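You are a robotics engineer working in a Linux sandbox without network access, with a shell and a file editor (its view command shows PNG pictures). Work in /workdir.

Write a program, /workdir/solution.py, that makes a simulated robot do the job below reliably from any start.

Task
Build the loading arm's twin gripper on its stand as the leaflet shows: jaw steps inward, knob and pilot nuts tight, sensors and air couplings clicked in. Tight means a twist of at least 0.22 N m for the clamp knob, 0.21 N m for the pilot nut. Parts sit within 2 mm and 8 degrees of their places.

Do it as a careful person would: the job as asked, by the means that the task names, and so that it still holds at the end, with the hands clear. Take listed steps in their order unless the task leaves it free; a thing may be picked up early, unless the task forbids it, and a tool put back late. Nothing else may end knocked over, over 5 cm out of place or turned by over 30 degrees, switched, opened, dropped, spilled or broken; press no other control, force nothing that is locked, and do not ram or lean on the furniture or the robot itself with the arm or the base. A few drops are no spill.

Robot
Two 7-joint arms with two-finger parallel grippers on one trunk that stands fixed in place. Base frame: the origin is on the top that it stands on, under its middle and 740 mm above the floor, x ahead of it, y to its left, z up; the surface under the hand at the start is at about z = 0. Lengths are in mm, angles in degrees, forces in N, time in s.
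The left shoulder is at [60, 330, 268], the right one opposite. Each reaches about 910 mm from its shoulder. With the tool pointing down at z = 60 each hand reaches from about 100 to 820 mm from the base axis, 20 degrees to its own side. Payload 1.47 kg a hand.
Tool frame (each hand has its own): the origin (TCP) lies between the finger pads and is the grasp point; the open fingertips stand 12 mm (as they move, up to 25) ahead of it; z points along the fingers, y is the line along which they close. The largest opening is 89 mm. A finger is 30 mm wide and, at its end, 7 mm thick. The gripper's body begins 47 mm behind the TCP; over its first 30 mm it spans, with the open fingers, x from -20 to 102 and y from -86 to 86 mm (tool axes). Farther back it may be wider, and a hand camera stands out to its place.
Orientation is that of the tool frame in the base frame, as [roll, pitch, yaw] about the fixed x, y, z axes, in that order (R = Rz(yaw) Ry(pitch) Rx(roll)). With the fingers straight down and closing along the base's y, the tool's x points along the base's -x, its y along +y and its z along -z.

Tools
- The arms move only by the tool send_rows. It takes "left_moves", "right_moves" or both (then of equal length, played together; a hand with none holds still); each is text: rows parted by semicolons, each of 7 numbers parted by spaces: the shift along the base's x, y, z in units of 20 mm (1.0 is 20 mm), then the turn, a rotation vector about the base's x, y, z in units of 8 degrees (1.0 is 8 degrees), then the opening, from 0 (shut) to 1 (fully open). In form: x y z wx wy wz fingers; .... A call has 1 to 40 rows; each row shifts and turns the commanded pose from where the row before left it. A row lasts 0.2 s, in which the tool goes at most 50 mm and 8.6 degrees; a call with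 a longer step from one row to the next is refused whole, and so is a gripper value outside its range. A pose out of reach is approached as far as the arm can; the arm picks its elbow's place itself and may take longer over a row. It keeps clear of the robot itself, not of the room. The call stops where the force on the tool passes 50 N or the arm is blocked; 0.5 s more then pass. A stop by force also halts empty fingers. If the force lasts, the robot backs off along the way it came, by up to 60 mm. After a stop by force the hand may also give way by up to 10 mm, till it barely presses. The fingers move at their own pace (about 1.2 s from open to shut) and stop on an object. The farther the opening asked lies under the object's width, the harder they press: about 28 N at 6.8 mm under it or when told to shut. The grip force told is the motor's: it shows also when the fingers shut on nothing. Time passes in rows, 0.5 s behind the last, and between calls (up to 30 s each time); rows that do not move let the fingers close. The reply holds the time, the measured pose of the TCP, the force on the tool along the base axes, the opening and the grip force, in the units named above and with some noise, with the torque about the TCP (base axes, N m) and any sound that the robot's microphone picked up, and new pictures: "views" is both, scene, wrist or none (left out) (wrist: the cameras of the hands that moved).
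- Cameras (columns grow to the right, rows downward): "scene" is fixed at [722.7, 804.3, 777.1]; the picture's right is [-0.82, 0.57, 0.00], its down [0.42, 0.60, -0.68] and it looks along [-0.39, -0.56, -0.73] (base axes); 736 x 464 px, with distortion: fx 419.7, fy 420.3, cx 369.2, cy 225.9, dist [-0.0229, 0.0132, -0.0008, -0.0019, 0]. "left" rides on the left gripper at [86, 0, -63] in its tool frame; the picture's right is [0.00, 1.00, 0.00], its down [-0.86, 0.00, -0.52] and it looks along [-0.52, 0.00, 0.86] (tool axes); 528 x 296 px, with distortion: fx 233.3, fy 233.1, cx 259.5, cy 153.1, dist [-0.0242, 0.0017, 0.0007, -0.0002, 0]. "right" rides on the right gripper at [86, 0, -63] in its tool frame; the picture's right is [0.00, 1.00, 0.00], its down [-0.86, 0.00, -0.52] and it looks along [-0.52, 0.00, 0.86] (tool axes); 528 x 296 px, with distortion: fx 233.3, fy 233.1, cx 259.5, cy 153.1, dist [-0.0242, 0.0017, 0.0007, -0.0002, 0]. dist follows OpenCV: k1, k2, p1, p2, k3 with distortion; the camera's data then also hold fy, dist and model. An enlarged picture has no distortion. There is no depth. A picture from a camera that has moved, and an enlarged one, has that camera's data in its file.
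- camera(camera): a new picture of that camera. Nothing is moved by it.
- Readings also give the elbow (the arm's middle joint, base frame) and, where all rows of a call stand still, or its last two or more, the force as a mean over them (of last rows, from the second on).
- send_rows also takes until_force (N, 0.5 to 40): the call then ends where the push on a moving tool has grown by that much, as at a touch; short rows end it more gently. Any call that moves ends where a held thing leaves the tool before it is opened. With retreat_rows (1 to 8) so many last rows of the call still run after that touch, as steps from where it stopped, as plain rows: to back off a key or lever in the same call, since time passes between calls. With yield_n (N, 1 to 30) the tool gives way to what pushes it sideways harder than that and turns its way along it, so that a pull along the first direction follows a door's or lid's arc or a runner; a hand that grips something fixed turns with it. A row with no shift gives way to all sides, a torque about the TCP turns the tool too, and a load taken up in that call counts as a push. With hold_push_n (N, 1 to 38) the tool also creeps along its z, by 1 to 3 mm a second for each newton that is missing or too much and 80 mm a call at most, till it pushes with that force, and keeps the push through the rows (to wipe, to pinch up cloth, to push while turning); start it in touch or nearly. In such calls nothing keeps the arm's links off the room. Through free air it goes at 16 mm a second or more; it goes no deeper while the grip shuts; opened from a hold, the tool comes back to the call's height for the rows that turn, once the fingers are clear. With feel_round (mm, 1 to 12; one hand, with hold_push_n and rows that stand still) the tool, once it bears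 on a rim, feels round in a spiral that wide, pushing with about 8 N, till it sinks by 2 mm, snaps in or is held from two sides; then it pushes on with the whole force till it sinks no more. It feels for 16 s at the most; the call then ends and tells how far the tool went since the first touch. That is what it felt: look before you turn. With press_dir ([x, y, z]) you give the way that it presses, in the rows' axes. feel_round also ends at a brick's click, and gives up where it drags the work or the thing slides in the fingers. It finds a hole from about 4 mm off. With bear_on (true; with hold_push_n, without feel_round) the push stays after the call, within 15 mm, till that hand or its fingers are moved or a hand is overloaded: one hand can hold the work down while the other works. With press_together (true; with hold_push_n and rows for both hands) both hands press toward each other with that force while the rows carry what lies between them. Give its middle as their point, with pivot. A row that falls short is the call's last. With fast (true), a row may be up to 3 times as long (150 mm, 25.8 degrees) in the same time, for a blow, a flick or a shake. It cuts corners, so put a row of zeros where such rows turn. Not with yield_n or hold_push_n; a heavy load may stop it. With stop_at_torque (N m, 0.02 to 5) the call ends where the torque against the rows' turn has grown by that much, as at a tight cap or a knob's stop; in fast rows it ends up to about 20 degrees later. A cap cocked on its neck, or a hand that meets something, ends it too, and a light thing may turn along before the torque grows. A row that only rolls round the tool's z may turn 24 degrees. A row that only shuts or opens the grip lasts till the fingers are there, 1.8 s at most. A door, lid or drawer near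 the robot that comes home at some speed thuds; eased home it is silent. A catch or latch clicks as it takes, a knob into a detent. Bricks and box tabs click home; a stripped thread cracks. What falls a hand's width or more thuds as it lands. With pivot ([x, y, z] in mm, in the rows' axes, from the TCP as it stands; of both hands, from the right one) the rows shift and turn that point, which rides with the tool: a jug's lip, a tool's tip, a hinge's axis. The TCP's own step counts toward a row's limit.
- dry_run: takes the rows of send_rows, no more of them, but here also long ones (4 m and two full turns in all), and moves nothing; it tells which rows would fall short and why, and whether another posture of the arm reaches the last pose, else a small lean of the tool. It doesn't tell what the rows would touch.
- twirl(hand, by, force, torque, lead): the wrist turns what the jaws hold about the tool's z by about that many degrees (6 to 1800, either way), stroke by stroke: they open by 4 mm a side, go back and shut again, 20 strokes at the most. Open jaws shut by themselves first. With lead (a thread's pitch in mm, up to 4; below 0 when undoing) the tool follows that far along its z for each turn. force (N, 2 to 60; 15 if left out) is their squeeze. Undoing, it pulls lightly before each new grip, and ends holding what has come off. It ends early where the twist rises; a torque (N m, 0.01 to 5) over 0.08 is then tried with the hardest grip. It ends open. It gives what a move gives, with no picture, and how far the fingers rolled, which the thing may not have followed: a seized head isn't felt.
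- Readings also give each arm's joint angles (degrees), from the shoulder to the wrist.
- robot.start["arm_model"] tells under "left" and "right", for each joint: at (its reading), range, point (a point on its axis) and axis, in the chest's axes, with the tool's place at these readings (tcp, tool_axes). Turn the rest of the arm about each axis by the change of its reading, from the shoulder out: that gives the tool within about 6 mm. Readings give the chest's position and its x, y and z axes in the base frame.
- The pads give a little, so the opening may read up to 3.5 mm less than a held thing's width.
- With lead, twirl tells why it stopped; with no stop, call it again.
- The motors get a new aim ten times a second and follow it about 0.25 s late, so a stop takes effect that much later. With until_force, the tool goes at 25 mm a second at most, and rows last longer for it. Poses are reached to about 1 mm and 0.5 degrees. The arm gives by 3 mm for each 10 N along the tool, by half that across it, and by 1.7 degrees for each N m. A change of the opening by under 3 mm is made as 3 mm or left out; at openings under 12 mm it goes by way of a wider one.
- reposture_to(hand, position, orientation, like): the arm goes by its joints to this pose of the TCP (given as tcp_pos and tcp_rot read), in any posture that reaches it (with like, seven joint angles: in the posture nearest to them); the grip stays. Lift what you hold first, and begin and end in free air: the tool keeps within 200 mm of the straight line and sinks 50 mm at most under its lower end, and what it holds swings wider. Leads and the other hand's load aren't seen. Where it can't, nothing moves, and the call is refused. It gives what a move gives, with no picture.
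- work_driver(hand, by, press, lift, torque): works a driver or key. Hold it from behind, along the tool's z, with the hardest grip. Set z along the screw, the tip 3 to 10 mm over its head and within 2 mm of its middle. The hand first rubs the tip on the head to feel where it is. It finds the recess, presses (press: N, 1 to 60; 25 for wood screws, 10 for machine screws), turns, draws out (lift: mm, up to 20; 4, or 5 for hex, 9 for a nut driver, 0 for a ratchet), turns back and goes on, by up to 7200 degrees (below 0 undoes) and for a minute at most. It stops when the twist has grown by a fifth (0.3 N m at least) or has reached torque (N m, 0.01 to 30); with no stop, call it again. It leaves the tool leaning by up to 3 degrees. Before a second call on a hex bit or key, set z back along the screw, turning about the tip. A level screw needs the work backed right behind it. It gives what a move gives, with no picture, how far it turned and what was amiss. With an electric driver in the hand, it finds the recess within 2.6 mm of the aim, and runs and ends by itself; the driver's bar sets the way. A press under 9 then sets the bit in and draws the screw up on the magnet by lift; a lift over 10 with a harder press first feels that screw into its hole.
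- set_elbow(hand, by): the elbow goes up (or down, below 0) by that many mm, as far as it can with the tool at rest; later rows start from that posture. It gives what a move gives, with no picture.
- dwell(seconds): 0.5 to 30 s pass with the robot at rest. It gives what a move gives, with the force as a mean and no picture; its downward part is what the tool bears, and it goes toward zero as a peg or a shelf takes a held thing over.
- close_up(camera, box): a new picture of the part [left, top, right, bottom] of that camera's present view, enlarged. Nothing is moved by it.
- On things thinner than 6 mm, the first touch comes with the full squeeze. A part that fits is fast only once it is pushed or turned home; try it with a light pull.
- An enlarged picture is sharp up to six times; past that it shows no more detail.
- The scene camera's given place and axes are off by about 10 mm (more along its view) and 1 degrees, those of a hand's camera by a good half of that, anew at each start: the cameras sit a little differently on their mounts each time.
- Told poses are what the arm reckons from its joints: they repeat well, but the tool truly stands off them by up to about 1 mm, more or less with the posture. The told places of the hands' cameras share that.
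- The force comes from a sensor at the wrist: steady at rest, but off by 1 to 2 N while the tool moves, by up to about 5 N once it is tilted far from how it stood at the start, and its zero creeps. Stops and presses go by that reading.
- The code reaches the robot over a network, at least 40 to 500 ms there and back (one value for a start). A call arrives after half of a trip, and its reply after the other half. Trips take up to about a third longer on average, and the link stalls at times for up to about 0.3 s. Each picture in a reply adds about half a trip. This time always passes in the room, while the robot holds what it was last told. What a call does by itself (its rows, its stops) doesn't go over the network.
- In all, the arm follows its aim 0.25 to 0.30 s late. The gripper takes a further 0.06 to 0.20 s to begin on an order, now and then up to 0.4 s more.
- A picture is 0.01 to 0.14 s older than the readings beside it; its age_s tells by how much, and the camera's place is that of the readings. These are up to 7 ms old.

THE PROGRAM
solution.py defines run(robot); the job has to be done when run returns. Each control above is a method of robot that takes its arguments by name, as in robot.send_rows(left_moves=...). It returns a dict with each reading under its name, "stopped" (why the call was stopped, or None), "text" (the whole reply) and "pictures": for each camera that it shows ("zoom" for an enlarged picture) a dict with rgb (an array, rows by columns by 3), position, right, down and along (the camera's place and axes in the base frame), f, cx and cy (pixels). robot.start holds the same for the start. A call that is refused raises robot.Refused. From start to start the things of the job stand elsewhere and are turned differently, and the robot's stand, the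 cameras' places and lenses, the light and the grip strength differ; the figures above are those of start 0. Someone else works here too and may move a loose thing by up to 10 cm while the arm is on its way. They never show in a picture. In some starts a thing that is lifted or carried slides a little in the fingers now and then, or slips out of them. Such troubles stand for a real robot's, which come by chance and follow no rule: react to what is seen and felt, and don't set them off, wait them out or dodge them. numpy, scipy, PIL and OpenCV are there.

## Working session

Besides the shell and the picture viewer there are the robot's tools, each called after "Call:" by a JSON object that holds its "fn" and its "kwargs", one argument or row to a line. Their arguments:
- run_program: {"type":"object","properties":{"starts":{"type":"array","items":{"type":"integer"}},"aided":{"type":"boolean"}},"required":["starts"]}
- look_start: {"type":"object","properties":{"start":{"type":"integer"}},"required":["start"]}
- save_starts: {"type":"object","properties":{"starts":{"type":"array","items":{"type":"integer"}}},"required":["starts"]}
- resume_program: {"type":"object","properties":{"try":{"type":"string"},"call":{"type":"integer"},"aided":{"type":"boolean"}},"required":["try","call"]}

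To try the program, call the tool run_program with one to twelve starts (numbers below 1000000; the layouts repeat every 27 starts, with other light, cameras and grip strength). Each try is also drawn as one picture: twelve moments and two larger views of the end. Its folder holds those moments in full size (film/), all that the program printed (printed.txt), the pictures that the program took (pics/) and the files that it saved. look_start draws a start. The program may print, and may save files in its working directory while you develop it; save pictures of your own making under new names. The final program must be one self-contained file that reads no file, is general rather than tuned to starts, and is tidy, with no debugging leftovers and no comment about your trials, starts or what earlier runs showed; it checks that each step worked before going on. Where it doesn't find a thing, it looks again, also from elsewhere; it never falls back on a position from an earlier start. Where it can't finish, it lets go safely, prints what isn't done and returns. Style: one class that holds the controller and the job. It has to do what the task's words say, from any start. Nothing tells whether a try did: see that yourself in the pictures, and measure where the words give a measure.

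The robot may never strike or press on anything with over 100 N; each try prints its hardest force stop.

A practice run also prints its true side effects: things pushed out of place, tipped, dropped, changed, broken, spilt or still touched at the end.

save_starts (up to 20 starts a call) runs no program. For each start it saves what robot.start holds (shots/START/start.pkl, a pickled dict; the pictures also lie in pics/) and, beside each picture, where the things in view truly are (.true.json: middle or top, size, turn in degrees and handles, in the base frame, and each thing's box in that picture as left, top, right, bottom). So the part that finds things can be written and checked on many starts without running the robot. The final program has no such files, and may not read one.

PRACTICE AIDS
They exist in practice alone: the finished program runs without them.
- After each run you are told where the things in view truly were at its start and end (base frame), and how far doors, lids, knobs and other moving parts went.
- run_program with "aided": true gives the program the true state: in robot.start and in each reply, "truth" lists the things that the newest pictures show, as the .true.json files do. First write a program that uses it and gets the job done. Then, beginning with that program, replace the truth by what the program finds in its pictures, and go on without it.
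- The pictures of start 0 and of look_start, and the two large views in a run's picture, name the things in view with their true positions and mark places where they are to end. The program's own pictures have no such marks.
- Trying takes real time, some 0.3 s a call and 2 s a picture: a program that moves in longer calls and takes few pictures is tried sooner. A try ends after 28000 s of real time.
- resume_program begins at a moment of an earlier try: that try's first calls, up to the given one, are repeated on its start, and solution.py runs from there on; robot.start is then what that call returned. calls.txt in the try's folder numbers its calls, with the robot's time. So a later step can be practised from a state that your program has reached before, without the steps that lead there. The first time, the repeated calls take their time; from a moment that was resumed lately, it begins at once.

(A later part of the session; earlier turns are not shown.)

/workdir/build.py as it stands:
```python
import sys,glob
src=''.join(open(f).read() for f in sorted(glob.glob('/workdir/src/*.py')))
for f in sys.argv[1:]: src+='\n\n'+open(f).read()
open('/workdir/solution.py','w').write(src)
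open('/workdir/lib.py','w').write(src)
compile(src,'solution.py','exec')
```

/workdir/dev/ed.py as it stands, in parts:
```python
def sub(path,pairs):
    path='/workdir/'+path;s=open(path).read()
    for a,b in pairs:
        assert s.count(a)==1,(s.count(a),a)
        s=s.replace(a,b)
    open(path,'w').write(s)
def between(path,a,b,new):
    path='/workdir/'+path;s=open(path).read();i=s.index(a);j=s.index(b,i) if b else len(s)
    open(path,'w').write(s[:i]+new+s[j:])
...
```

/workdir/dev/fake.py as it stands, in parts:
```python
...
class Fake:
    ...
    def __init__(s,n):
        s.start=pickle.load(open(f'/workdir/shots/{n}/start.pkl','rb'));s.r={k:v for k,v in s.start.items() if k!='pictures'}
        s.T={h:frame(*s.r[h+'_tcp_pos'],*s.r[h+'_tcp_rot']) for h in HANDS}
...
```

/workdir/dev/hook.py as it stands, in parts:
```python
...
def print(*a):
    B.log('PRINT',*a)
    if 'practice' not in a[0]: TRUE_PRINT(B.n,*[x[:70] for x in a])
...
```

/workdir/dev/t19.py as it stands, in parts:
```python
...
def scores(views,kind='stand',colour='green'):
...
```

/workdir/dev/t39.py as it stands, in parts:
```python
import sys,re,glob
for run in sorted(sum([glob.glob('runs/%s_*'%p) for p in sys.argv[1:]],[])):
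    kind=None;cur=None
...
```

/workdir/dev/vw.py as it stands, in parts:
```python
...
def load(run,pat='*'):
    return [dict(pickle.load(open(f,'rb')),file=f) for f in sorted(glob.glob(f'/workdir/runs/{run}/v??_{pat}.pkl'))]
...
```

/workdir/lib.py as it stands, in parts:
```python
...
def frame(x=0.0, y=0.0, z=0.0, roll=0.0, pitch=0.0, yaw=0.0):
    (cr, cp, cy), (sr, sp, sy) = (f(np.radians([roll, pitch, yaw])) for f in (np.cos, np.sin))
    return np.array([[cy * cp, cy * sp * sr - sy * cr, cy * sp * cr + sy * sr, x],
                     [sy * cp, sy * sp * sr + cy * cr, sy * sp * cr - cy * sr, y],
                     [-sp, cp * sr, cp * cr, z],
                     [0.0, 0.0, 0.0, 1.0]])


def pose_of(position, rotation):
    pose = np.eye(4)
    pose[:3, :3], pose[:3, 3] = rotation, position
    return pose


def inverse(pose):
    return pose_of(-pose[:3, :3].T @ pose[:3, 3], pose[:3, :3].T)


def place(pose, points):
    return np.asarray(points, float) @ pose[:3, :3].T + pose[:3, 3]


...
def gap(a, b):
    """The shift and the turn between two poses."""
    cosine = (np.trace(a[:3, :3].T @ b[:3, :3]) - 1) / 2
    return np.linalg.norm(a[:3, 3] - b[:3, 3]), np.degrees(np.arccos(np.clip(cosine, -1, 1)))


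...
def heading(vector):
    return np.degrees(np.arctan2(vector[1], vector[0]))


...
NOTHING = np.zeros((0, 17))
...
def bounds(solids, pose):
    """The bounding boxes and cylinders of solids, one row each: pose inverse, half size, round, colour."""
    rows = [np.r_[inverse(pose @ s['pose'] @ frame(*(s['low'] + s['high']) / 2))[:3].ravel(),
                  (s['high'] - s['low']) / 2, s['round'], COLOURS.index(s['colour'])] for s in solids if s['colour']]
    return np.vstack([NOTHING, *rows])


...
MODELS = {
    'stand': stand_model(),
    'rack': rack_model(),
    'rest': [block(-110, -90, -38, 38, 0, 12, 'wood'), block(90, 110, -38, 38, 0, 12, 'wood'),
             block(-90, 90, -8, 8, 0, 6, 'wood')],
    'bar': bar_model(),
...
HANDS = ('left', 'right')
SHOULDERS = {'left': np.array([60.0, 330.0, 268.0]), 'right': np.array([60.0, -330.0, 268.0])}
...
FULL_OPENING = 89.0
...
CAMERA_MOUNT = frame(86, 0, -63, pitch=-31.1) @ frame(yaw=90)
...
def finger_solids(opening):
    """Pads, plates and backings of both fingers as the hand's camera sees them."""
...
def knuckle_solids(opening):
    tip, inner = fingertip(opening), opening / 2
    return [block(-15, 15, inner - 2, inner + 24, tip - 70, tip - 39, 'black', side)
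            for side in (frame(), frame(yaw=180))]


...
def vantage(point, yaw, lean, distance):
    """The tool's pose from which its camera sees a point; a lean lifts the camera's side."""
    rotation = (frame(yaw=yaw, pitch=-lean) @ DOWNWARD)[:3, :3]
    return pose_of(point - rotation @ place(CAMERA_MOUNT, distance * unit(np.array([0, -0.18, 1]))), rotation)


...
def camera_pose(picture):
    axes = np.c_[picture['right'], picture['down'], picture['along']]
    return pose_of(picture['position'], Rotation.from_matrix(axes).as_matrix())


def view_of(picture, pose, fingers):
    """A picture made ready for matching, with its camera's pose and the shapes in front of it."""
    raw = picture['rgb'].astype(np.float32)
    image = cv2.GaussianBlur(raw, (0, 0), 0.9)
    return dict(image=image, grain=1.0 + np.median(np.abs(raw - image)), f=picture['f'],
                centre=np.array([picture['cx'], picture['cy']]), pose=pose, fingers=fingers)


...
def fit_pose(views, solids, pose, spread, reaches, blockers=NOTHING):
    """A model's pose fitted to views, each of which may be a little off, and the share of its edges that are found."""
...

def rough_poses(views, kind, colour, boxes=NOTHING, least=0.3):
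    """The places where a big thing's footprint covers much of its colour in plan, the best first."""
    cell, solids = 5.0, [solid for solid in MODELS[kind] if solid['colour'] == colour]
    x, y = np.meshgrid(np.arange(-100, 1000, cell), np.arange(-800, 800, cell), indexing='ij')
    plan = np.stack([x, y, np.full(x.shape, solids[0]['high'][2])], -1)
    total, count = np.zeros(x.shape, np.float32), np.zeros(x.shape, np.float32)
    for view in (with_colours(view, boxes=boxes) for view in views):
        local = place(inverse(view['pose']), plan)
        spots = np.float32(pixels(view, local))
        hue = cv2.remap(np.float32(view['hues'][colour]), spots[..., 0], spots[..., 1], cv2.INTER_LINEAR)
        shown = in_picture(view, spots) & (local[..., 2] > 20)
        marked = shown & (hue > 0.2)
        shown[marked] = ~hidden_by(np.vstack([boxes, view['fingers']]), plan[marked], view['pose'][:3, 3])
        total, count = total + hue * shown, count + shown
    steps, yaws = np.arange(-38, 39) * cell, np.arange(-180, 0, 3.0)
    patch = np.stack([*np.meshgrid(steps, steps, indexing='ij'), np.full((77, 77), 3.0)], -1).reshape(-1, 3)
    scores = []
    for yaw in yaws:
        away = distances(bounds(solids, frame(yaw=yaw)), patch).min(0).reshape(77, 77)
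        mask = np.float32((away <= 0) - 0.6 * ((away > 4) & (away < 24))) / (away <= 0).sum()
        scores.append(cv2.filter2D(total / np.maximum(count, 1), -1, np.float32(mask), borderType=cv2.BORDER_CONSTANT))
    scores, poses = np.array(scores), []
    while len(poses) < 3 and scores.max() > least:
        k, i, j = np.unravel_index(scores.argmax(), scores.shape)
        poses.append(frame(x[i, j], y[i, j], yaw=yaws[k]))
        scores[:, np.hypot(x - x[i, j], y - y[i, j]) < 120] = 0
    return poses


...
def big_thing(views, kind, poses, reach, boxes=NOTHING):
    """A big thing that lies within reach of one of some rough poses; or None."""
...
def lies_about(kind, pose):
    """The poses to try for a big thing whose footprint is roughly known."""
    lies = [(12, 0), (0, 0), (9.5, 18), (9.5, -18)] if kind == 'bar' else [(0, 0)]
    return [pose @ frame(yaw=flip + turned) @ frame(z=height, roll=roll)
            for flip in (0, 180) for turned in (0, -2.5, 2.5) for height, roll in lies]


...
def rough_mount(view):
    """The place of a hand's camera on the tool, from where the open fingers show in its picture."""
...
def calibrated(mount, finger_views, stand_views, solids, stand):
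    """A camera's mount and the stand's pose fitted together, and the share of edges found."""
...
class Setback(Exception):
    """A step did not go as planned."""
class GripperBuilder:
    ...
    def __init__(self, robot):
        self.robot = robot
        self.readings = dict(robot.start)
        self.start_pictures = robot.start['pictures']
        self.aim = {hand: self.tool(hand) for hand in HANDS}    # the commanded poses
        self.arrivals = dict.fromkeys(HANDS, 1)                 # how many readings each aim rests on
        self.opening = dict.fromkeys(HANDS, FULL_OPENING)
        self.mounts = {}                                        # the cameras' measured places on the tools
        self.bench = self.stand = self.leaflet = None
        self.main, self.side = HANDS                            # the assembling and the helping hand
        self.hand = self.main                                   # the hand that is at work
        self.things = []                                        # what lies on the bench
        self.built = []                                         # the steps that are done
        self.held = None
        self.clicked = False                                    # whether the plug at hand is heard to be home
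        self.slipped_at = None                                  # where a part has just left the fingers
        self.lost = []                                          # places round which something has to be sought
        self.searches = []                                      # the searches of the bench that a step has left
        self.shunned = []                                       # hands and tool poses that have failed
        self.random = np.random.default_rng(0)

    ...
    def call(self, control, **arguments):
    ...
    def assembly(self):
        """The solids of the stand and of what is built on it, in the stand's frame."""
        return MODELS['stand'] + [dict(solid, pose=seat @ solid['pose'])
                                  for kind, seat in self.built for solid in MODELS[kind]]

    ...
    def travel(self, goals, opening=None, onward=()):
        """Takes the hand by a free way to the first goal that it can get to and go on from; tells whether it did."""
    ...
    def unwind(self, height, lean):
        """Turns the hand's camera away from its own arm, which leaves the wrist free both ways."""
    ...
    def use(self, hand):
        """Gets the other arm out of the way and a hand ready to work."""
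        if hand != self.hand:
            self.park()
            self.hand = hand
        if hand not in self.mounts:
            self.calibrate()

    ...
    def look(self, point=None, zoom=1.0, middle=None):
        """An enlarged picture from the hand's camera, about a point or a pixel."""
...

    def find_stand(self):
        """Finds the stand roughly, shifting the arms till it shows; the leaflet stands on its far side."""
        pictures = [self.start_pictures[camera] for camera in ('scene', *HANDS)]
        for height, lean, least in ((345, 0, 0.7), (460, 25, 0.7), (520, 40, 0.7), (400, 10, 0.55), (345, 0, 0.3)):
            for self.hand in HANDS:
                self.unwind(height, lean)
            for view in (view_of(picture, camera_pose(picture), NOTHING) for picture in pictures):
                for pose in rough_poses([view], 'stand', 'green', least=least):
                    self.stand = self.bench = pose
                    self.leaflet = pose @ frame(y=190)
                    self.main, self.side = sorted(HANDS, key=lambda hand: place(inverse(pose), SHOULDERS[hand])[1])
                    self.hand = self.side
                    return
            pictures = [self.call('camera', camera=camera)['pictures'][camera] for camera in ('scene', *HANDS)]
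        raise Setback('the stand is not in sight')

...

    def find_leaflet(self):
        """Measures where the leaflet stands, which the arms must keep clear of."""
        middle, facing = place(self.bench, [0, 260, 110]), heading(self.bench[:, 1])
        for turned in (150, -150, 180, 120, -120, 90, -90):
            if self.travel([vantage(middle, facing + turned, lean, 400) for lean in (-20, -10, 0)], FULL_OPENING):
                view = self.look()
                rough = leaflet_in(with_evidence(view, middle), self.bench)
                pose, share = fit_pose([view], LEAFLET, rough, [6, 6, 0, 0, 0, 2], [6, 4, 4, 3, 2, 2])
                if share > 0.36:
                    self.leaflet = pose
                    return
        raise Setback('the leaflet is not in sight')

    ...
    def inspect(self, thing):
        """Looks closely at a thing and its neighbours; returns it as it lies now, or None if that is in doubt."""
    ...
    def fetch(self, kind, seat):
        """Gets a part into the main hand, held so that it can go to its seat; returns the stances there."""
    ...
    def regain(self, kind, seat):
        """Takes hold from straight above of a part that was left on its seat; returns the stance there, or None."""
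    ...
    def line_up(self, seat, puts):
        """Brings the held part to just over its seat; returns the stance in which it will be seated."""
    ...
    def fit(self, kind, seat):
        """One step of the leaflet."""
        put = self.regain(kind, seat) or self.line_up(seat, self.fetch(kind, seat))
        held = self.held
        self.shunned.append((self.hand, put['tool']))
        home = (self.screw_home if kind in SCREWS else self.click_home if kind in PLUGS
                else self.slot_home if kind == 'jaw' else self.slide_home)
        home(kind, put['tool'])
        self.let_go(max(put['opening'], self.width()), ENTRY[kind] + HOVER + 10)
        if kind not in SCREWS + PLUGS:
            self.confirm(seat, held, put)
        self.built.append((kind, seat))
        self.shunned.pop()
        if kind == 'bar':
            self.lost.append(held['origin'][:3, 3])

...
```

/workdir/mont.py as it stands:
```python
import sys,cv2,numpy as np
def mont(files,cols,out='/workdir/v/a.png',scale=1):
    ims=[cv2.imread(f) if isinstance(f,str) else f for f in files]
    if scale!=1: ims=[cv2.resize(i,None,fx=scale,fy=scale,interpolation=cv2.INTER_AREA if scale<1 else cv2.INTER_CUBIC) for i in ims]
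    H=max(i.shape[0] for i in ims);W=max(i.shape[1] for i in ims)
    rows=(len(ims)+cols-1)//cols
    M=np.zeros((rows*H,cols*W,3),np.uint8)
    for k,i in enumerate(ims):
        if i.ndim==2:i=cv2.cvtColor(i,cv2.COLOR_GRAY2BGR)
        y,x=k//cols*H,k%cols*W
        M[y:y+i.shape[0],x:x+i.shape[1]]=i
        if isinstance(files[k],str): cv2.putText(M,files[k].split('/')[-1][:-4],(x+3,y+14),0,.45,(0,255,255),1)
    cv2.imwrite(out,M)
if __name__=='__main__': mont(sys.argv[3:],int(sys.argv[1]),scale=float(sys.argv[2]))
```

```bash
cd /workdir; ls runs/023_start26 runs/023_start26/pics | head -50; head -c 2500 runs/023_start26/calls.txt
```

```text
runs/023_start26:
calls.txt
film
film.png
pics
printed.txt
solution.py

runs/023_start26/pics:
000_left.json
000_left.png
000_right.json
000_right.png
000_scene.json
000_scene.png
009_zoom.json
009_zoom.png
010_zoom.json
010_zoom.png
013_zoom.json
013_zoom.png
014_zoom.json
014_zoom.png
018_zoom.json
018_zoom.png
019_zoom.json
019_zoom.png
026_zoom.json
026_zoom.png
027_zoom.json
027_zoom.png
031_zoom.json
031_zoom.png
032_zoom.json
032_zoom.png
040_zoom.json
040_zoom.png
041_zoom.json
041_zoom.png
045_zoom.json
045_zoom.png
046_zoom.json
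046_zoom.png
050_zoom.json
050_zoom.png
051_zoom.json
051_zoom.png
057_zoom.json
057_zoom.png
058_zoom.json
1 3.7 s reposture_to
2 7.1 s reposture_to
3 7.8 s dry_run
4 10.8 s send_rows
5 11.0 s dry_run
6 13.4 s send_rows
7 13.5 s close_up
8 13.7 s close_up
9 13.8 s dry_run
10 16.7 s send_rows
11 16.8 s close_up
12 17.0 s close_up
13 17.2 s dry_run
14 20.0 s send_rows
15 20.1 s close_up
16 20.3 s close_up
17 20.5 s dry_run
18 24.2 s send_rows
19 25.4 s set_elbow
20 28.9 s send_rows
21 30.0 s set_elbow
22 30.1 s close_up
23 30.2 s close_up
24 30.4 s dry_run
25 33.5 s send_rows
26 33.6 s close_up
27 33.8 s close_up
28 39.0 s send_rows
29 40.1 s send_rows
30 40.3 s dry_run
31 42.9 s send_rows
32 45.6 s send_rows
33 45.7 s close_up
34 45.8 s close_up
35 46.1 s dry_run
36 48.9 s send_rows
37 49.9 s set_elbow
38 50.0 s close_up
39 50.2 s close_up
40 50.4 s dry_run
41 53.2 s send_rows
42 53.3 s close_up
43 53.5 s close_up
44 53.7 s dry_run
45 57.4 s send_rows
46 60.8 s send_rows
47 62.2 s set_elbow
48 62.3 s close_up
49 62.5 s close_up
50 62.7 s dry_run
51 65.7 s send_rows
52 65.8 s close_up
53 66.0 s close_up
54 71.5 s send_rows
55 72.6 s send_rows
56 72.8 s dry_run
57 75.4 s send_rows
58 78.1 s send_rows
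59 78.2 s close_up
60 78.3 s close_up
61 78.5 s dry_run
62 81.4 s send_rows
63 82.6 s set_elbow
64 82.7 s close_up
65 82.9 s close_up
66 83.1 s dry_run
67 86.2 s send_rows
68 86.3 s close_up
69 86.4 s close_up
70 86.7 s dry_run
71 90.3 s send_rows
72 93.8 s send_rows
73 94.7 s set_elbow
74 94.8 s close_up
75 94.9 s close_up
76 95.2 s dry_run
77 98.2 s send_rows
78 98.3 s close_up
79 98.5 s close_up
80 104.1 s send_rows
81 105.1 s send_rows
82 105.3 s dry_run
83 108.0 s send_rows
84 110.6 s send_rows
85 110.7 s close_up
86 110.9 s close_up
87 111.1 s dry_run
88 114.0 s send_rows
89 114.9 s set_elbow
90 115.0 s close_up
91 115.2 s close_up
92 115.4 s dry_run
93 118.2 s send_rows
94 118.4 s close_up
95 118.5 s close_up
96 118.8 s dry_run
97 122.5 s send_rows
98 125.9 s send_rows
99 126.0 s close_up
100 126.2 s close_up
101 126.4 s dry_run
102 129.5 s send_rows
103 129.6 s close_up
104 129.7 s close_up
105 135.4 s send_rows
106 136.5 s send_rows
107 136.7 s dry_run
108 139.3 s send_rows
109 141.9 s send_rows
110 142.0 s close_up
111 142.2 s close_up
112 142.4 s dry_run
113 145.2 s send_rows
114 146.2 s set_elbow
115 146.3 s close_up
116 146.4 s close_up
117 146.7 s dry_run
118 149.5 s send_rows
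119 149.6 s close_up
120 149.8 s close_up
121 150.0 s dry_run
122 153.9 s send_rows
123 157.4 s send_rows
124 157.5 s close_up
125 157.7 s close_up
126 157.8 s dry_run
127 160.9 s 
```

View /workdir/runs/023_start26/film.png

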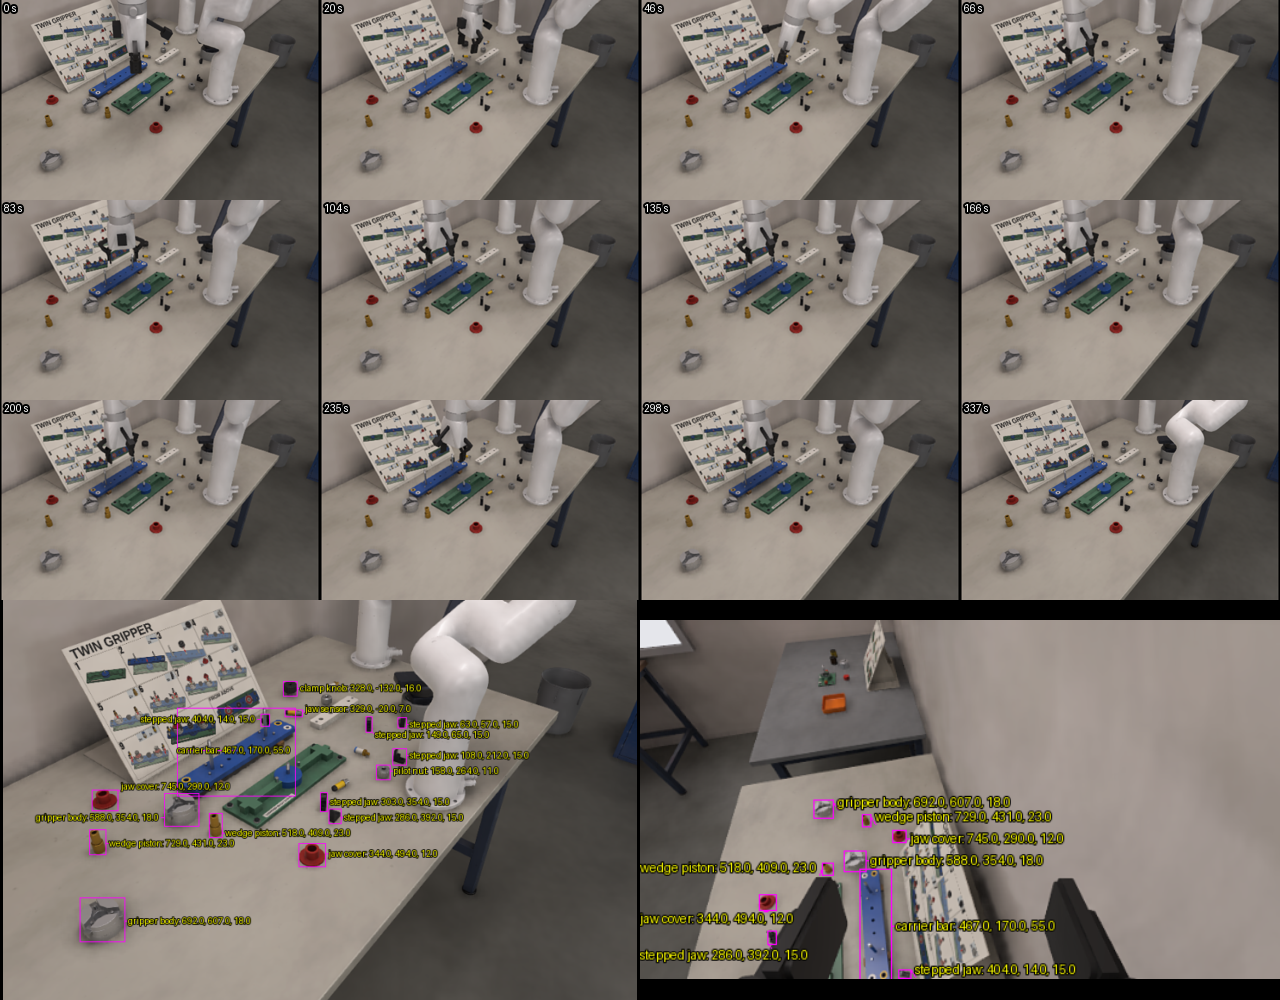

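View /workdir/runs/023_start21/film.png

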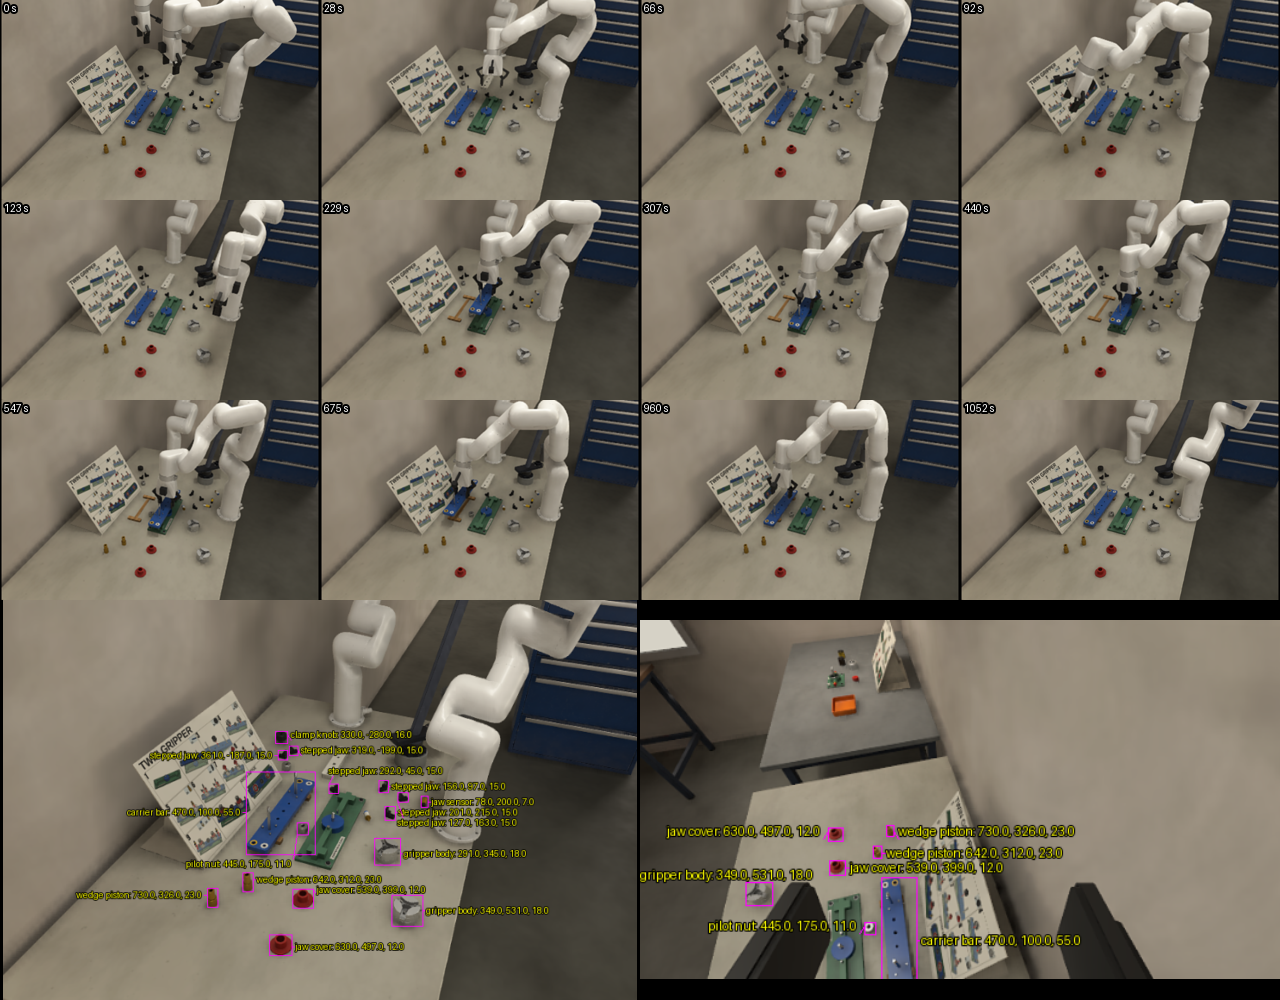

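```bash
cd /workdir; cat runs/023_start26/pics/009_zoom.json; echo; cat runs/023_start26/pics/000_scene.json; echo; ls runs/023_start21/pics | grep png | tr '\n' ' '; ls shots | tr '\n' ' '
```

```text
{"position": [425.8, 218.3, 248.8], "right": [-0.2929, -0.9562, 0.0018], "down": [-0.9185, 0.2819, 0.2773], "along": [-0.2656, 0.0795, -0.9608], "f": 389.2, "cx": 262.9, "cy": 53.0, "age_s": 0.027}
{"position": [442.5, 1174.2, 701.0], "right": [-0.9932, 0.1161, 0.0], "down": [0.0708, 0.6052, -0.7929], "along": [-0.0921, -0.7875, -0.6094], "f": 617.0, "cx": 369.2, "cy": 225.9, "fy": 618.0, "dist": [-0.0229, 0.0132, -0.0008, -0.0019, 0], "model": "radial", "age_s": 0.041}
000_left.png 000_right.png 000_scene.png 009_zoom.png 010_zoom.png 013_zoom.png 014_zoom.png 018_zoom.png 019_zoom.png 025_zoom.png 026_zoom.png 030_zoom.png 031_zoom.png 035_zoom.png 041_zoom.png 042_zoom.png 048_zoom.png 049_zoom.png 052_zoom.png 053_zoom.png 060_zoom.png 061_zoom.png 066_zoom.png 067_zoom.png 071_zoom.png 072_zoom.png 077_zoom.png 078_zoom.png 086_zoom.png 087_zoom.png 095_zoom.png 096_zoom.png 100_zoom.png 109_zoom.png 141_zoom.png 149_zoom.png 179_zoom.png 187_zoom.png 219_zoom.png 227_zoom.png 256_zoom.png 264_zoom.png 294_zoom.png 302_zoom.png 331_zoom.png 338_zoom.png 369_zoom.png 377_zoom.png 408_zoom.png 415_zoom.png 445_zoom.png 452_zoom.png 0 1 10 11 12 13 14 15 16 17 18 19 2 3 4 5 6 7 8 9 
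```

Call:
{"fn": "save_starts", "kwargs": {
  "starts": [21,26,20,24,25]
}}

```text
shots/21: start.pkl, pics/000_scene.true.json, pics/000_right.true.json, pics/000_left.true.json
shots/26: start.pkl, pics/000_scene.true.json, pics/000_right.true.json, pics/000_left.true.json
shots/20: start.pkl, pics/000_scene.true.json, pics/000_right.true.json, pics/000_left.true.json
shots/24: start.pkl, pics/000_scene.true.json, pics/000_right.true.json, pics/000_left.true.json
shots/25: start.pkl, pics/000_scene.true.json, pics/000_right.true.json, pics/000_left.true.json
```

```bash
cd /workdir; cat > dev/t54.py <<'E'
from vw import *
import lib,inspect
src=inspect.getsource(lib.rough_poses).replace("poses.append(frame(x[i, j], y[i, j], yaw=yaws[k]))","poses.append((x[i, j], y[i, j], yaws[k], round(float(scores.max()),2)))")
ns=dict(lib.__dict__);exec(src,ns);rp=ns['rough_poses']
import sys
for n in sys.argv[1:]:
    S=pickle.load(open(f'shots/{n}/start.pkl','rb'))
    for c in ('scene','left','right'):
        p=S['pictures'][c];v=view_of(p,camera_pose(p),NOTHING)
        print(n,c,[tuple(map(float,q)) for q in rp([v],'stand','green',least=0.2)])
E
./py dev/t54.py 26 21 20 24 25; ./py mont.py 2 1 runs/023_start26/pics/000_scene.png runs/023_start26/pics/000_left.png runs/023_start26/pics/000_right.png runs/023_start26/pics/010_zoom.png
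```

```text
26 scene [(405.0, 225.0, -135.0, 0.78), (485.0, 315.0, -132.0, 0.45), (320.0, 140.0, -132.0, 0.45)]
26 left [(365.0, 270.0, -135.0, 0.58), (450.0, 355.0, -135.0, 0.39), (485.0, 240.0, -60.0, 0.23)]
26 right [(385.0, 260.0, -135.0, 0.66), (305.0, 170.0, -132.0, 0.34), (475.0, 340.0, -138.0, 0.33)]
21 scene [(400.0, 255.0, -135.0, 0.77), (485.0, 340.0, -135.0, 0.42), (315.0, 170.0, -135.0, 0.41)]
21 left [(370.0, 205.0, -135.0, 0.67), (455.0, 290.0, -135.0, 0.34), (290.0, 115.0, -132.0, 0.34)]
21 right [(375.0, 195.0, -135.0, 0.68), (460.0, 280.0, -135.0, 0.36), (290.0, 110.0, -135.0, 0.35)]
20 scene [(365.0, 285.0, -135.0, 0.78), (455.0, 365.0, -138.0, 0.43), (280.0, 200.0, -135.0, 0.42)]
20 left [(365.0, 270.0, -135.0, 0.45), (450.0, 355.0, -135.0, 0.36), (485.0, 235.0, -60.0, 0.26)]
20 right [(380.0, 250.0, -132.0, 0.36), (465.0, 335.0, -138.0, 0.33), (500.0, 220.0, -57.0, 0.25)]
24 scene [(360.0, 265.0, -135.0, 0.74), (445.0, 350.0, -135.0, 0.43), (275.0, 180.0, -135.0, 0.37)]
24 left [(385.0, 275.0, -135.0, 0.67), (470.0, 360.0, -135.0, 0.37), (300.0, 190.0, -135.0, 0.31)]
24 right [(405.0, 290.0, -132.0, 0.37), (495.0, 370.0, -138.0, 0.3), (515.0, 240.0, -48.0, 0.24)]
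25 scene [(350.0, 255.0, -135.0, 0.8), (265.0, 170.0, -135.0, 0.45), (435.0, 340.0, -135.0, 0.43)]
25 left [(365.0, 280.0, -135.0, 0.75), (275.0, 200.0, -138.0, 0.41), (450.0, 365.0, -135.0, 0.36)]
25 right [(375.0, 275.0, -135.0, 0.64), (465.0, 355.0, -138.0, 0.34), (290.0, 190.0, -135.0, 0.31)]
```

View /workdir/v/a.png

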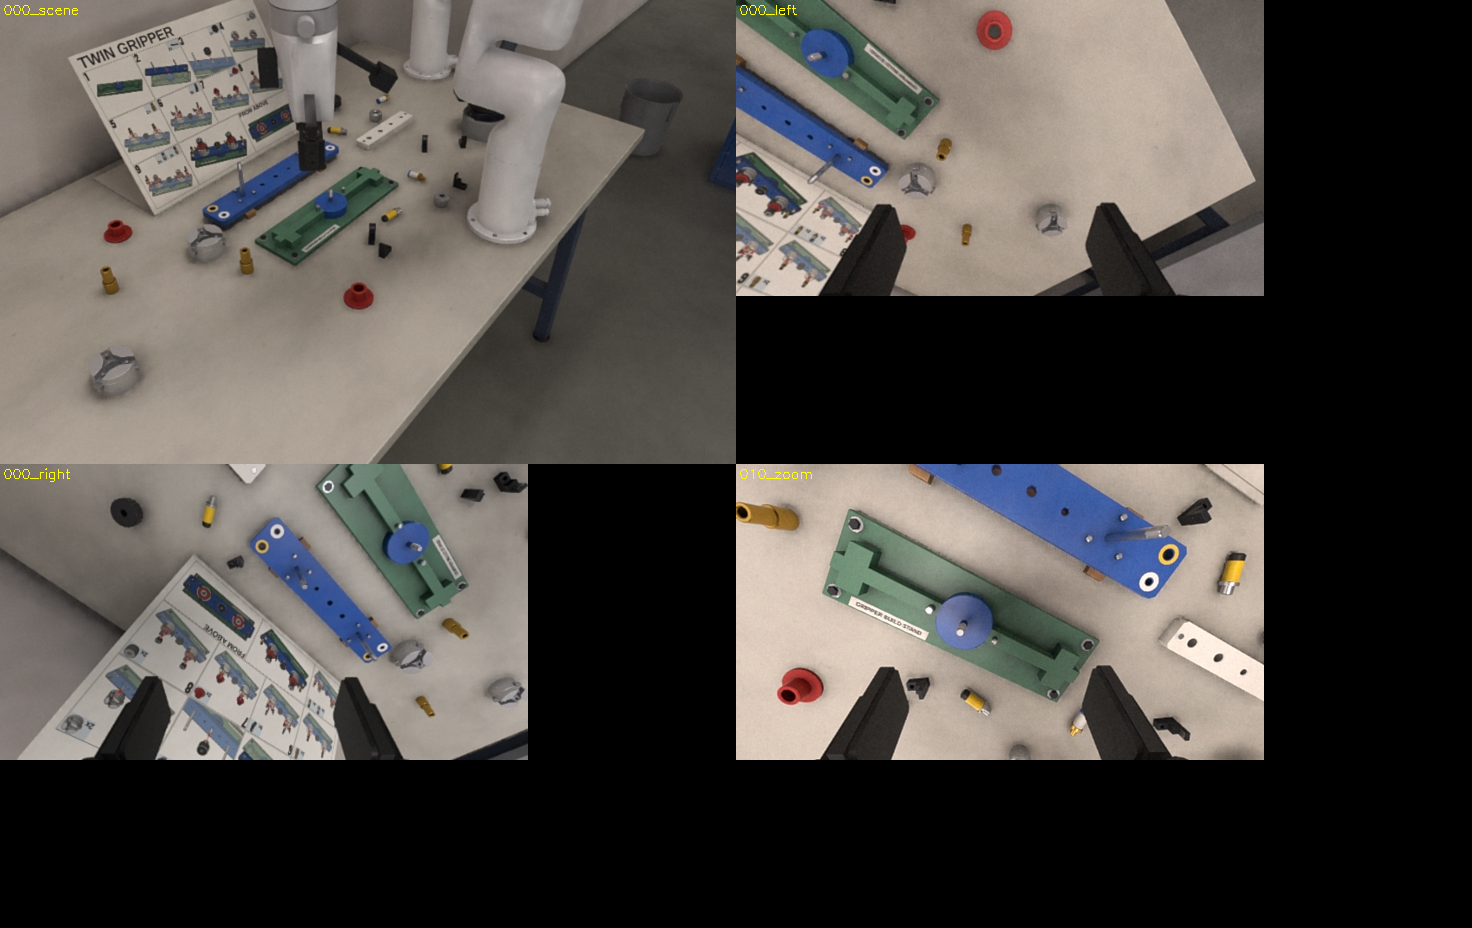

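```bash
cd /workdir; cat > dev/pv.py <<'E'
# views of a plain run, from its pics folder
from vw import *
def pview(run,n,opening=88.8,mount=None):
    d=json.load(open(f'/workdir/runs/{run}/pics/{n:03d}_zoom.json'));d['rgb']=cv2.imread(f'/workdir/runs/{run}/pics/{n:03d}_zoom.png')[:,:,::-1].copy()
    tool=camera_pose(d)@inverse(CAMERA_MOUNT)
    v=view_of(d,tool@(CAMERA_MOUNT if mount is None else mount),bounds(finger_solids(opening)+knuckle_solids(opening),tool));v.update(tool=tool,opening=opening,rgb=d['rgb']);return v
def pn(run): return sorted(int(f.split('/')[-1].split('_')[0]) for f in glob.glob(f'/workdir/runs/{run}/pics/*_zoom.png'))
E
cat > dev/t55.py <<'E'
from pv import *
import time
for run,rough in (('023_start21',frame(400,255,yaw=-135)),('023_start26',frame(405,225,yaw=-135))):
    V=[pview(run,n) for n in pn(run)[:10]];fing,sig=V[0::2],V[1::2]
    mount=pose_of(np.median([rough_mount(v)[:3,3] for v in fing],axis=0),CAMERA_MOUNT[:3,:3])
    views=[dict(v,pose=v['tool']@mount) for v in sig]
    t=time.time();R=[rough_poses(sig[:k],'stand','green')[:1] for k in range(1,6)];print([(r[0][:2,3],heading(r[0][:,0])) for r in R if r],time.time()-t)
    for r in (rough,R[-1][0]):
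        f=big_thing(views,'stand',lies_about('stand',r),45)
        print(run,f and (f['pose'][:3,3],heading(f['pose'][:,0]),f['edges'],f['evidence']))
        if f:
            m,s,share=calibrated(mount,fing,sig,MODELS['stand'],f['pose']);print('   ',s[:3,3],heading(s[:,0]),share,(inverse(CAMERA_MOUNT)@m)[:3,3],[fit_pose([dict(v,pose=v['tool']@m)],MODELS['stand'],s,[0]*6,[.7])[1].round(2) for v in sig])
E
./py dev/t55.py
```

```text
[(array([365., 190.]), np.float64(-135.0)), (array([365., 195.]), np.float64(-135.0)), (array([365., 195.]), np.float64(-135.0)), (array([370., 195.]), np.float64(-135.0)), (array([370., 200.]), np.float64(-135.0))] 1.6714146137237549
023_start21 (array([375.71, 204.34,   0.  ]), np.float64(-135.14339585623057), np.float64(0.49268805988532643), np.float32(72150.516))
    [375.87 204.36  -0.19] -135.07927669204295 0.581047686848647 [-5.43  0.6  -8.05] [np.float64(0.47), np.float64(0.46), np.float64(0.5), np.float64(0.52), np.float64(0.52)]
023_start21 (array([368.76, 197.52,   0.  ]), np.float64(-135.1326725815621), np.float64(0.7369094207844533), np.float32(89803.305))
    [368.9  197.44  -0.2 ] -135.09312424484065 0.7212189986445998 [-5.41  0.63 -8.07] [np.float64(0.72), np.float64(0.69), np.float64(0.75), np.float64(0.73), np.float64(0.75)]
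[(array([370., 270.]), np.float64(-135.0)), (array([370., 265.]), np.float64(-135.0)), (array([370., 270.]), np.float64(-135.0)), (array([370., 270.]), np.float64(-135.0)), (array([370., 270.]), np.float64(-135.0))] 1.79233717918396
023_start26 None
023_start26 (array([367.74, 268.66,   0.  ]), np.float64(-134.9496064068898), np.float64(0.6693614002138548), np.float32(92175.875))
    [367.33 269.11   0.24] -134.90182130529004 0.6671469781713131 [-0.92  1.95 -1.69] [np.float64(0.64), np.float64(0.74), np.float64(0.72), np.float64(0.58), np.float64(0.73)]
```

```bash
cd /workdir; cat > dev/e52.py <<'E'
from ed import *
between(P,"    def find_stand(self):","    def find_leaflet(self):",'''    def place_stand(self, views, least):
        """Tells whether views show the stand, and notes its rough place, with the leaflet on its far side."""
        poses = rough_poses(views, 'stand', 'green', least=least)
        if poses:
            self.stand = self.bench = poses[0]
            self.leaflet = poses[0] @ frame(y=190)
        return bool(poses)

    def find_stand(self):
        """Finds the stand roughly, shifting the arms till it shows, and gives the work to the hand in front of it."""
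        cameras = (*HANDS, 'scene')
        pictures = [self.start_pictures[camera] for camera in cameras]
        for height, lean, least in ((345, 0, 0.7), (460, 25, 0.7), (520, 40, 0.7), (400, 10, 0.55), (345, 0, 0.3)):
            for self.hand in HANDS:
                self.unwind(height, lean)
            if any(self.place_stand([view_of(picture, camera_pose(picture), NOTHING)], least) for picture in pictures):
                self.main, self.side = sorted(HANDS, key=lambda hand: place(inverse(self.stand), SHOULDERS[hand])[1])
                self.hand = self.side
                return
            pictures = [self.call('camera', camera=camera)['pictures'][camera] for camera in cameras]
        raise Setback('the stand is not in sight')

    def calibrate(self):
        """Measures the camera's place on the hand, and the stand's, from views of the fingers and the stand."""
        outward = heading(self.stand[:3, 3] - SHOULDERS[self.hand])
        fingers, sights = [], []
        for along, yaw, lean in ((0, 0, 15), (-60, -70, 0), (60, -135, -10), (60, 70, 25), (-60, 135, 5)):
            point = place(self.stand, [along, 0, 20])
            if self.travel([vantage(point, outward + yaw * less, lean + more, distance) for less, more, distance
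                            in ((1, 0, 230), (1, -lean, 240), (0.8, -lean, 260), (0.5, 20, 260))], FULL_OPENING):
                fingers.append(self.look(zoom=1.7, middle=(260, 235)))
                sights.append(self.look())
                if not self.mounts:
                    self.place_stand(sights, 0.55)
        if not sights:
            raise Setback(f'the {self.hand} hand cannot get over the stand')
        mount = pose_of(np.median([rough_mount(view)[:3, 3] for view in fingers], axis=0), CAMERA_MOUNT[:3, :3])
        views, stand = [dict(view, pose=view['tool'] @ mount) for view in sights], dict(pose=self.stand)
        if self.hand == self.main and not self.built:
            stand = big_thing(views, 'stand', lies_about('stand', self.stand), 45)
        if not stand:
            raise Setback('the stand does not look as expected')
        mount, stand, share = calibrated(mount, fingers, sights, self.assembly(), stand['pose'])
        if share < 0.3:
            raise Setback(f'the {self.hand} camera cannot be measured')
        self.mounts[self.hand] = mount
        if self.hand == self.main:
            self.stand = stand
            self.bench = min((stand, stand @ frame(yaw=180)), key=lambda pose: gap(pose, self.bench)[1])

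''')
sub(P,[('''        """One step of the leaflet."""
        put = self.regain(kind, seat) or self.line_up(seat, self.fetch(kind, seat))
        held = self.held
''','''        """One step of the leaflet; where a part keeps missing its seat, the stand is measured anew."""
        if self.misses == 3:
            self.misses = 0
            self.use(self.main)
            self.calibrate()
        put = self.regain(kind, seat) or self.line_up(seat, self.fetch(kind, seat))
        held = self.held
        self.misses += 1
'''),('''        self.shunned.pop()
        if kind == 'bar':''','''        self.shunned.pop()
        self.misses = 0
        if kind == 'bar':'''),
("""        self.random = np""","""        self.misses = 0                                         # how often the part at hand has missed its seat
        self.random = np""")])
E
./py dev/e52.py; ./py build.py; awk 'length>120{print FILENAME": "FNR}' solution.py; grep -n "def place_stand" -B3 -A3 solution.py; grep -n "def find_leaflet" -B4 -A3 solution.py; cat dev/ed.py
cat > dev/t56.py <<'E'
# first calibration, replayed from the plain run's and hooked runs' views: rough scores and final fit
from pv import *
import lib,inspect,sys
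src=inspect.getsource(lib.rough_poses).replace("poses.append(frame(x[i, j], y[i, j], yaw=yaws[k]))","poses.append((frame(x[i, j], y[i, j], yaw=yaws[k]), round(float(scores.max()),2)))")
ns=dict(lib.__dict__);exec(src,ns);rp=ns['rough_poses']
a,b=map(int,sys.argv[2].split('/'))
for r in [r for p in sys.argv[1].split(',') for r in sorted(glob.glob('runs/%s_*'%p))][a::b]:
    run=r[5:]
    if len(pn(run))<10: continue
    V=[pview(run,n) for n in pn(run)[:10]];f0=min(v['f'] for v in V)
    fing=[v for v in V if v['f']>f0*1.3];sig=[v for v in V if v['f']<=f0*1.3][:len(fing)]
    mount=pose_of(np.median([rough_mount(v)[:3,3] for v in fing],axis=0),CAMERA_MOUNT[:3,:3])
    views=[dict(v,pose=v['tool']@mount) for v in sig]
    R=[rp(sig[:k],'stand','green')[0] for k in (1,2,len(sig))]
    f=big_thing(views,'stand',lies_about('stand',R[-1][0]),45)
    m,s,share=calibrated(mount,fing,sig,MODELS['stand'],f['pose'])
    print(run,len(sig),[(round(gap(p,s)[0]),sc) for p,sc in R],'e %.2f'%f['edges'],s[:2,3].round(),round(heading(s[:,0]),1),'%.2f'%share,flush=True)
E
(./py dev/t56.py 023,022,020 0/2 > /tmp/a0 & ./py dev/t56.py 023,022,020 1/2 > /tmp/a1; wait); sort /tmp/a0 /tmp/a1
```

```text
1623-        fingers = bounds(finger_solids(opening) + knuckle_solids(opening), tool)
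1624-        return dict(view_of(picture, tool @ mount, fingers), tool=tool, opening=opening)
1625-
1626:    def place_stand(self, views, least):
1627-        """Tells whether views show the stand, and notes its rough place, with the leaflet on its far side."""
1628-        poses = rough_poses(views, 'stand', 'green', least=least)
1629-        if poses:
1672-        if self.hand == self.main:
1673-            self.stand = stand
1674-            self.bench = min((stand, stand @ frame(yaw=180)), key=lambda pose: gap(pose, self.bench)[1])
1675-
1676:    def find_leaflet(self):
1677-        """Measures where the leaflet stands, which the arms must keep clear of."""
1678-        middle, facing = place(self.bench, [0, 260, 110]), heading(self.bench[:, 1])
1679-        for turned in (150, -150, 180, 120, -120, 90, -90):
def sub(path,pairs):
    path='/workdir/'+path;s=open(path).read()
    for a,b in pairs:
        assert s.count(a)==1,(s.count(a),a)
        s=s.replace(a,b)
    open(path,'w').write(s)
def between(path,a,b,new):
    path='/workdir/'+path;s=open(path).read();i=s.index(a);j=s.index(b,i) if b else len(s)
    open(path,'w').write(s[:i]+new+s[j:])
P='src/m_controller.py'
020_start54 5 [(13, 0.72), (11, 0.75), (3, 0.69)] e 0.75 [367. 196.] -135.0 0.69
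020_start57 5 [(6, 0.74), (5, 0.72), (2, 0.71)] e 0.76 [ 368. -270.] -44.9 0.72
020_start58 5 [(7, 0.71), (7, 0.71), (3, 0.7)] e 0.65 [368. 198.] -135.1 0.67
020_start59 5 [(4, 0.74), (4, 0.74), (3, 0.73)] e 0.54 [367. 267.] -135.0 0.68
020_start61 5 [(8, 0.7), (3, 0.69), (3, 0.73)] e 0.70 [ 370. -268.] -45.1 0.72
020_start65 5 [(3, 0.71), (7, 0.71), (3, 0.73)] e 0.58 [369. 198.] -134.9 0.67
020_start66 5 [(8, 0.75), (9, 0.72), (4, 0.69)] e 0.49 [401. 232.] -135.0 0.71
020_start68 5 [(2, 0.68), (2, 0.68), (2, 0.7)] e 0.66 [ 369. -270.] -45.0 0.69
020_start69 5 [(6, 0.66), (3, 0.66), (2, 0.69)] e 0.70 [ 368. -269.] -44.9 0.67
020_start70 5 [(10, 0.76), (8, 0.76), (3, 0.72)] e 0.64 [404. 233.] -135.0 0.70
020_start71 5 [(2, 0.72), (2, 0.73), (2, 0.73)] e 0.54 [367. 270.] -135.2 0.68
020_start72 5 [(7, 0.71), (2, 0.72), (2, 0.72)] e 0.71 [368. 268.] -134.8 0.72
022_start100 5 [(6, 0.71), (5, 0.71), (1, 0.72)] e 0.56 [299. 195.] -135.1 0.66
022_start108 5 [(8, 0.76), (6, 0.75), (3, 0.73)] e 0.63 [367. 200.] -135.0 0.69
022_start112 5 [(2, 0.66), (2, 0.67), (2, 0.69)] e 0.54 [369. 196.] -135.0 0.65
022_start123 5 [(8, 0.7), (3, 0.71), (2, 0.74)] e 0.73 [ 368. -270.] -45.0 0.74
022_start126 5 [(6, 0.72), (11, 0.71), (1, 0.69)] e 0.64 [369. 271.] -134.9 0.71
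022_start82 5 [(5, 0.74), (5, 0.72), (3, 0.73)] e 0.70 [ 368. -196.] -45.1 0.72
022_start83 5 [(4, 0.63), (4, 0.68), (4, 0.69)] e 0.70 [366. 269.] -135.1 0.66
022_start87 5 [(3, 0.63), (3, 0.65), (3, 0.67)] e 0.41 [367. 269.] -135.2 0.61
022_start89 5 [(4, 0.72), (8, 0.72), (3, 0.71)] e 0.60 [332. 232.] -135.0 0.66
022_start90 5 [(3, 0.76), (3, 0.76), (3, 0.75)] e 0.70 [367. 197.] -135.1 0.71
022_start91 5 [(15, 0.76), (16, 0.75), (2, 0.66)] e 0.70 [368. 199.] -135.0 0.70
022_start94 5 [(6, 0.7), (6, 0.71), (2, 0.71)] e 0.55 [368. 200.] -135.1 0.69
023_start1001 5 [(13, 0.7), (10, 0.71), (4, 0.65)] e 0.70 [366. 269.] -135.1 0.70
023_start20 5 [(2, 0.68), (2, 0.7), (2, 0.71)] e 0.64 [366. 269.] -135.0 0.66
023_start2003 5 [(8, 0.72), (4, 0.72), (4, 0.71)] e 0.70 [367. 268.] -135.0 0.71
023_start21 5 [(8, 0.69), (5, 0.69), (3, 0.7)] e 0.74 [369. 197.] -135.1 0.72
023_start22 5 [(11, 0.69), (6, 0.73), (4, 0.69)] e 0.68 [269. 251.] -89.9 0.72
023_start23 5 [(35, 0.58), (8, 0.73), (2, 0.71)] e 0.72 [268. 250.] -89.9 0.67
023_start24 5 [(15, 0.76), (14, 0.76), (2, 0.69)] e 0.59 [369. 267.] -135.1 0.70
023_start25 5 [(8, 0.72), (8, 0.73), (3, 0.71)] e 0.70 [367. 268.] -135.1 0.72
023_start26 5 [(3, 0.73), (5, 0.74), (3, 0.73)] e 0.67 [367. 269.] -134.9 0.67
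023_start3010 5 [(4, 0.69), (4, 0.69), (3, 0.7)] e 0.69 [367. 197.] -135.0 0.71
023_start4017 5 [(6, 0.7), (6, 0.7), (4, 0.68)] e 0.72 [366. 199.] -135.0 0.70
023_start5009 5 [(5, 0.66), (5, 0.68), (2, 0.75)] e 0.69 [ 368. -269.] -44.9 0.72
```

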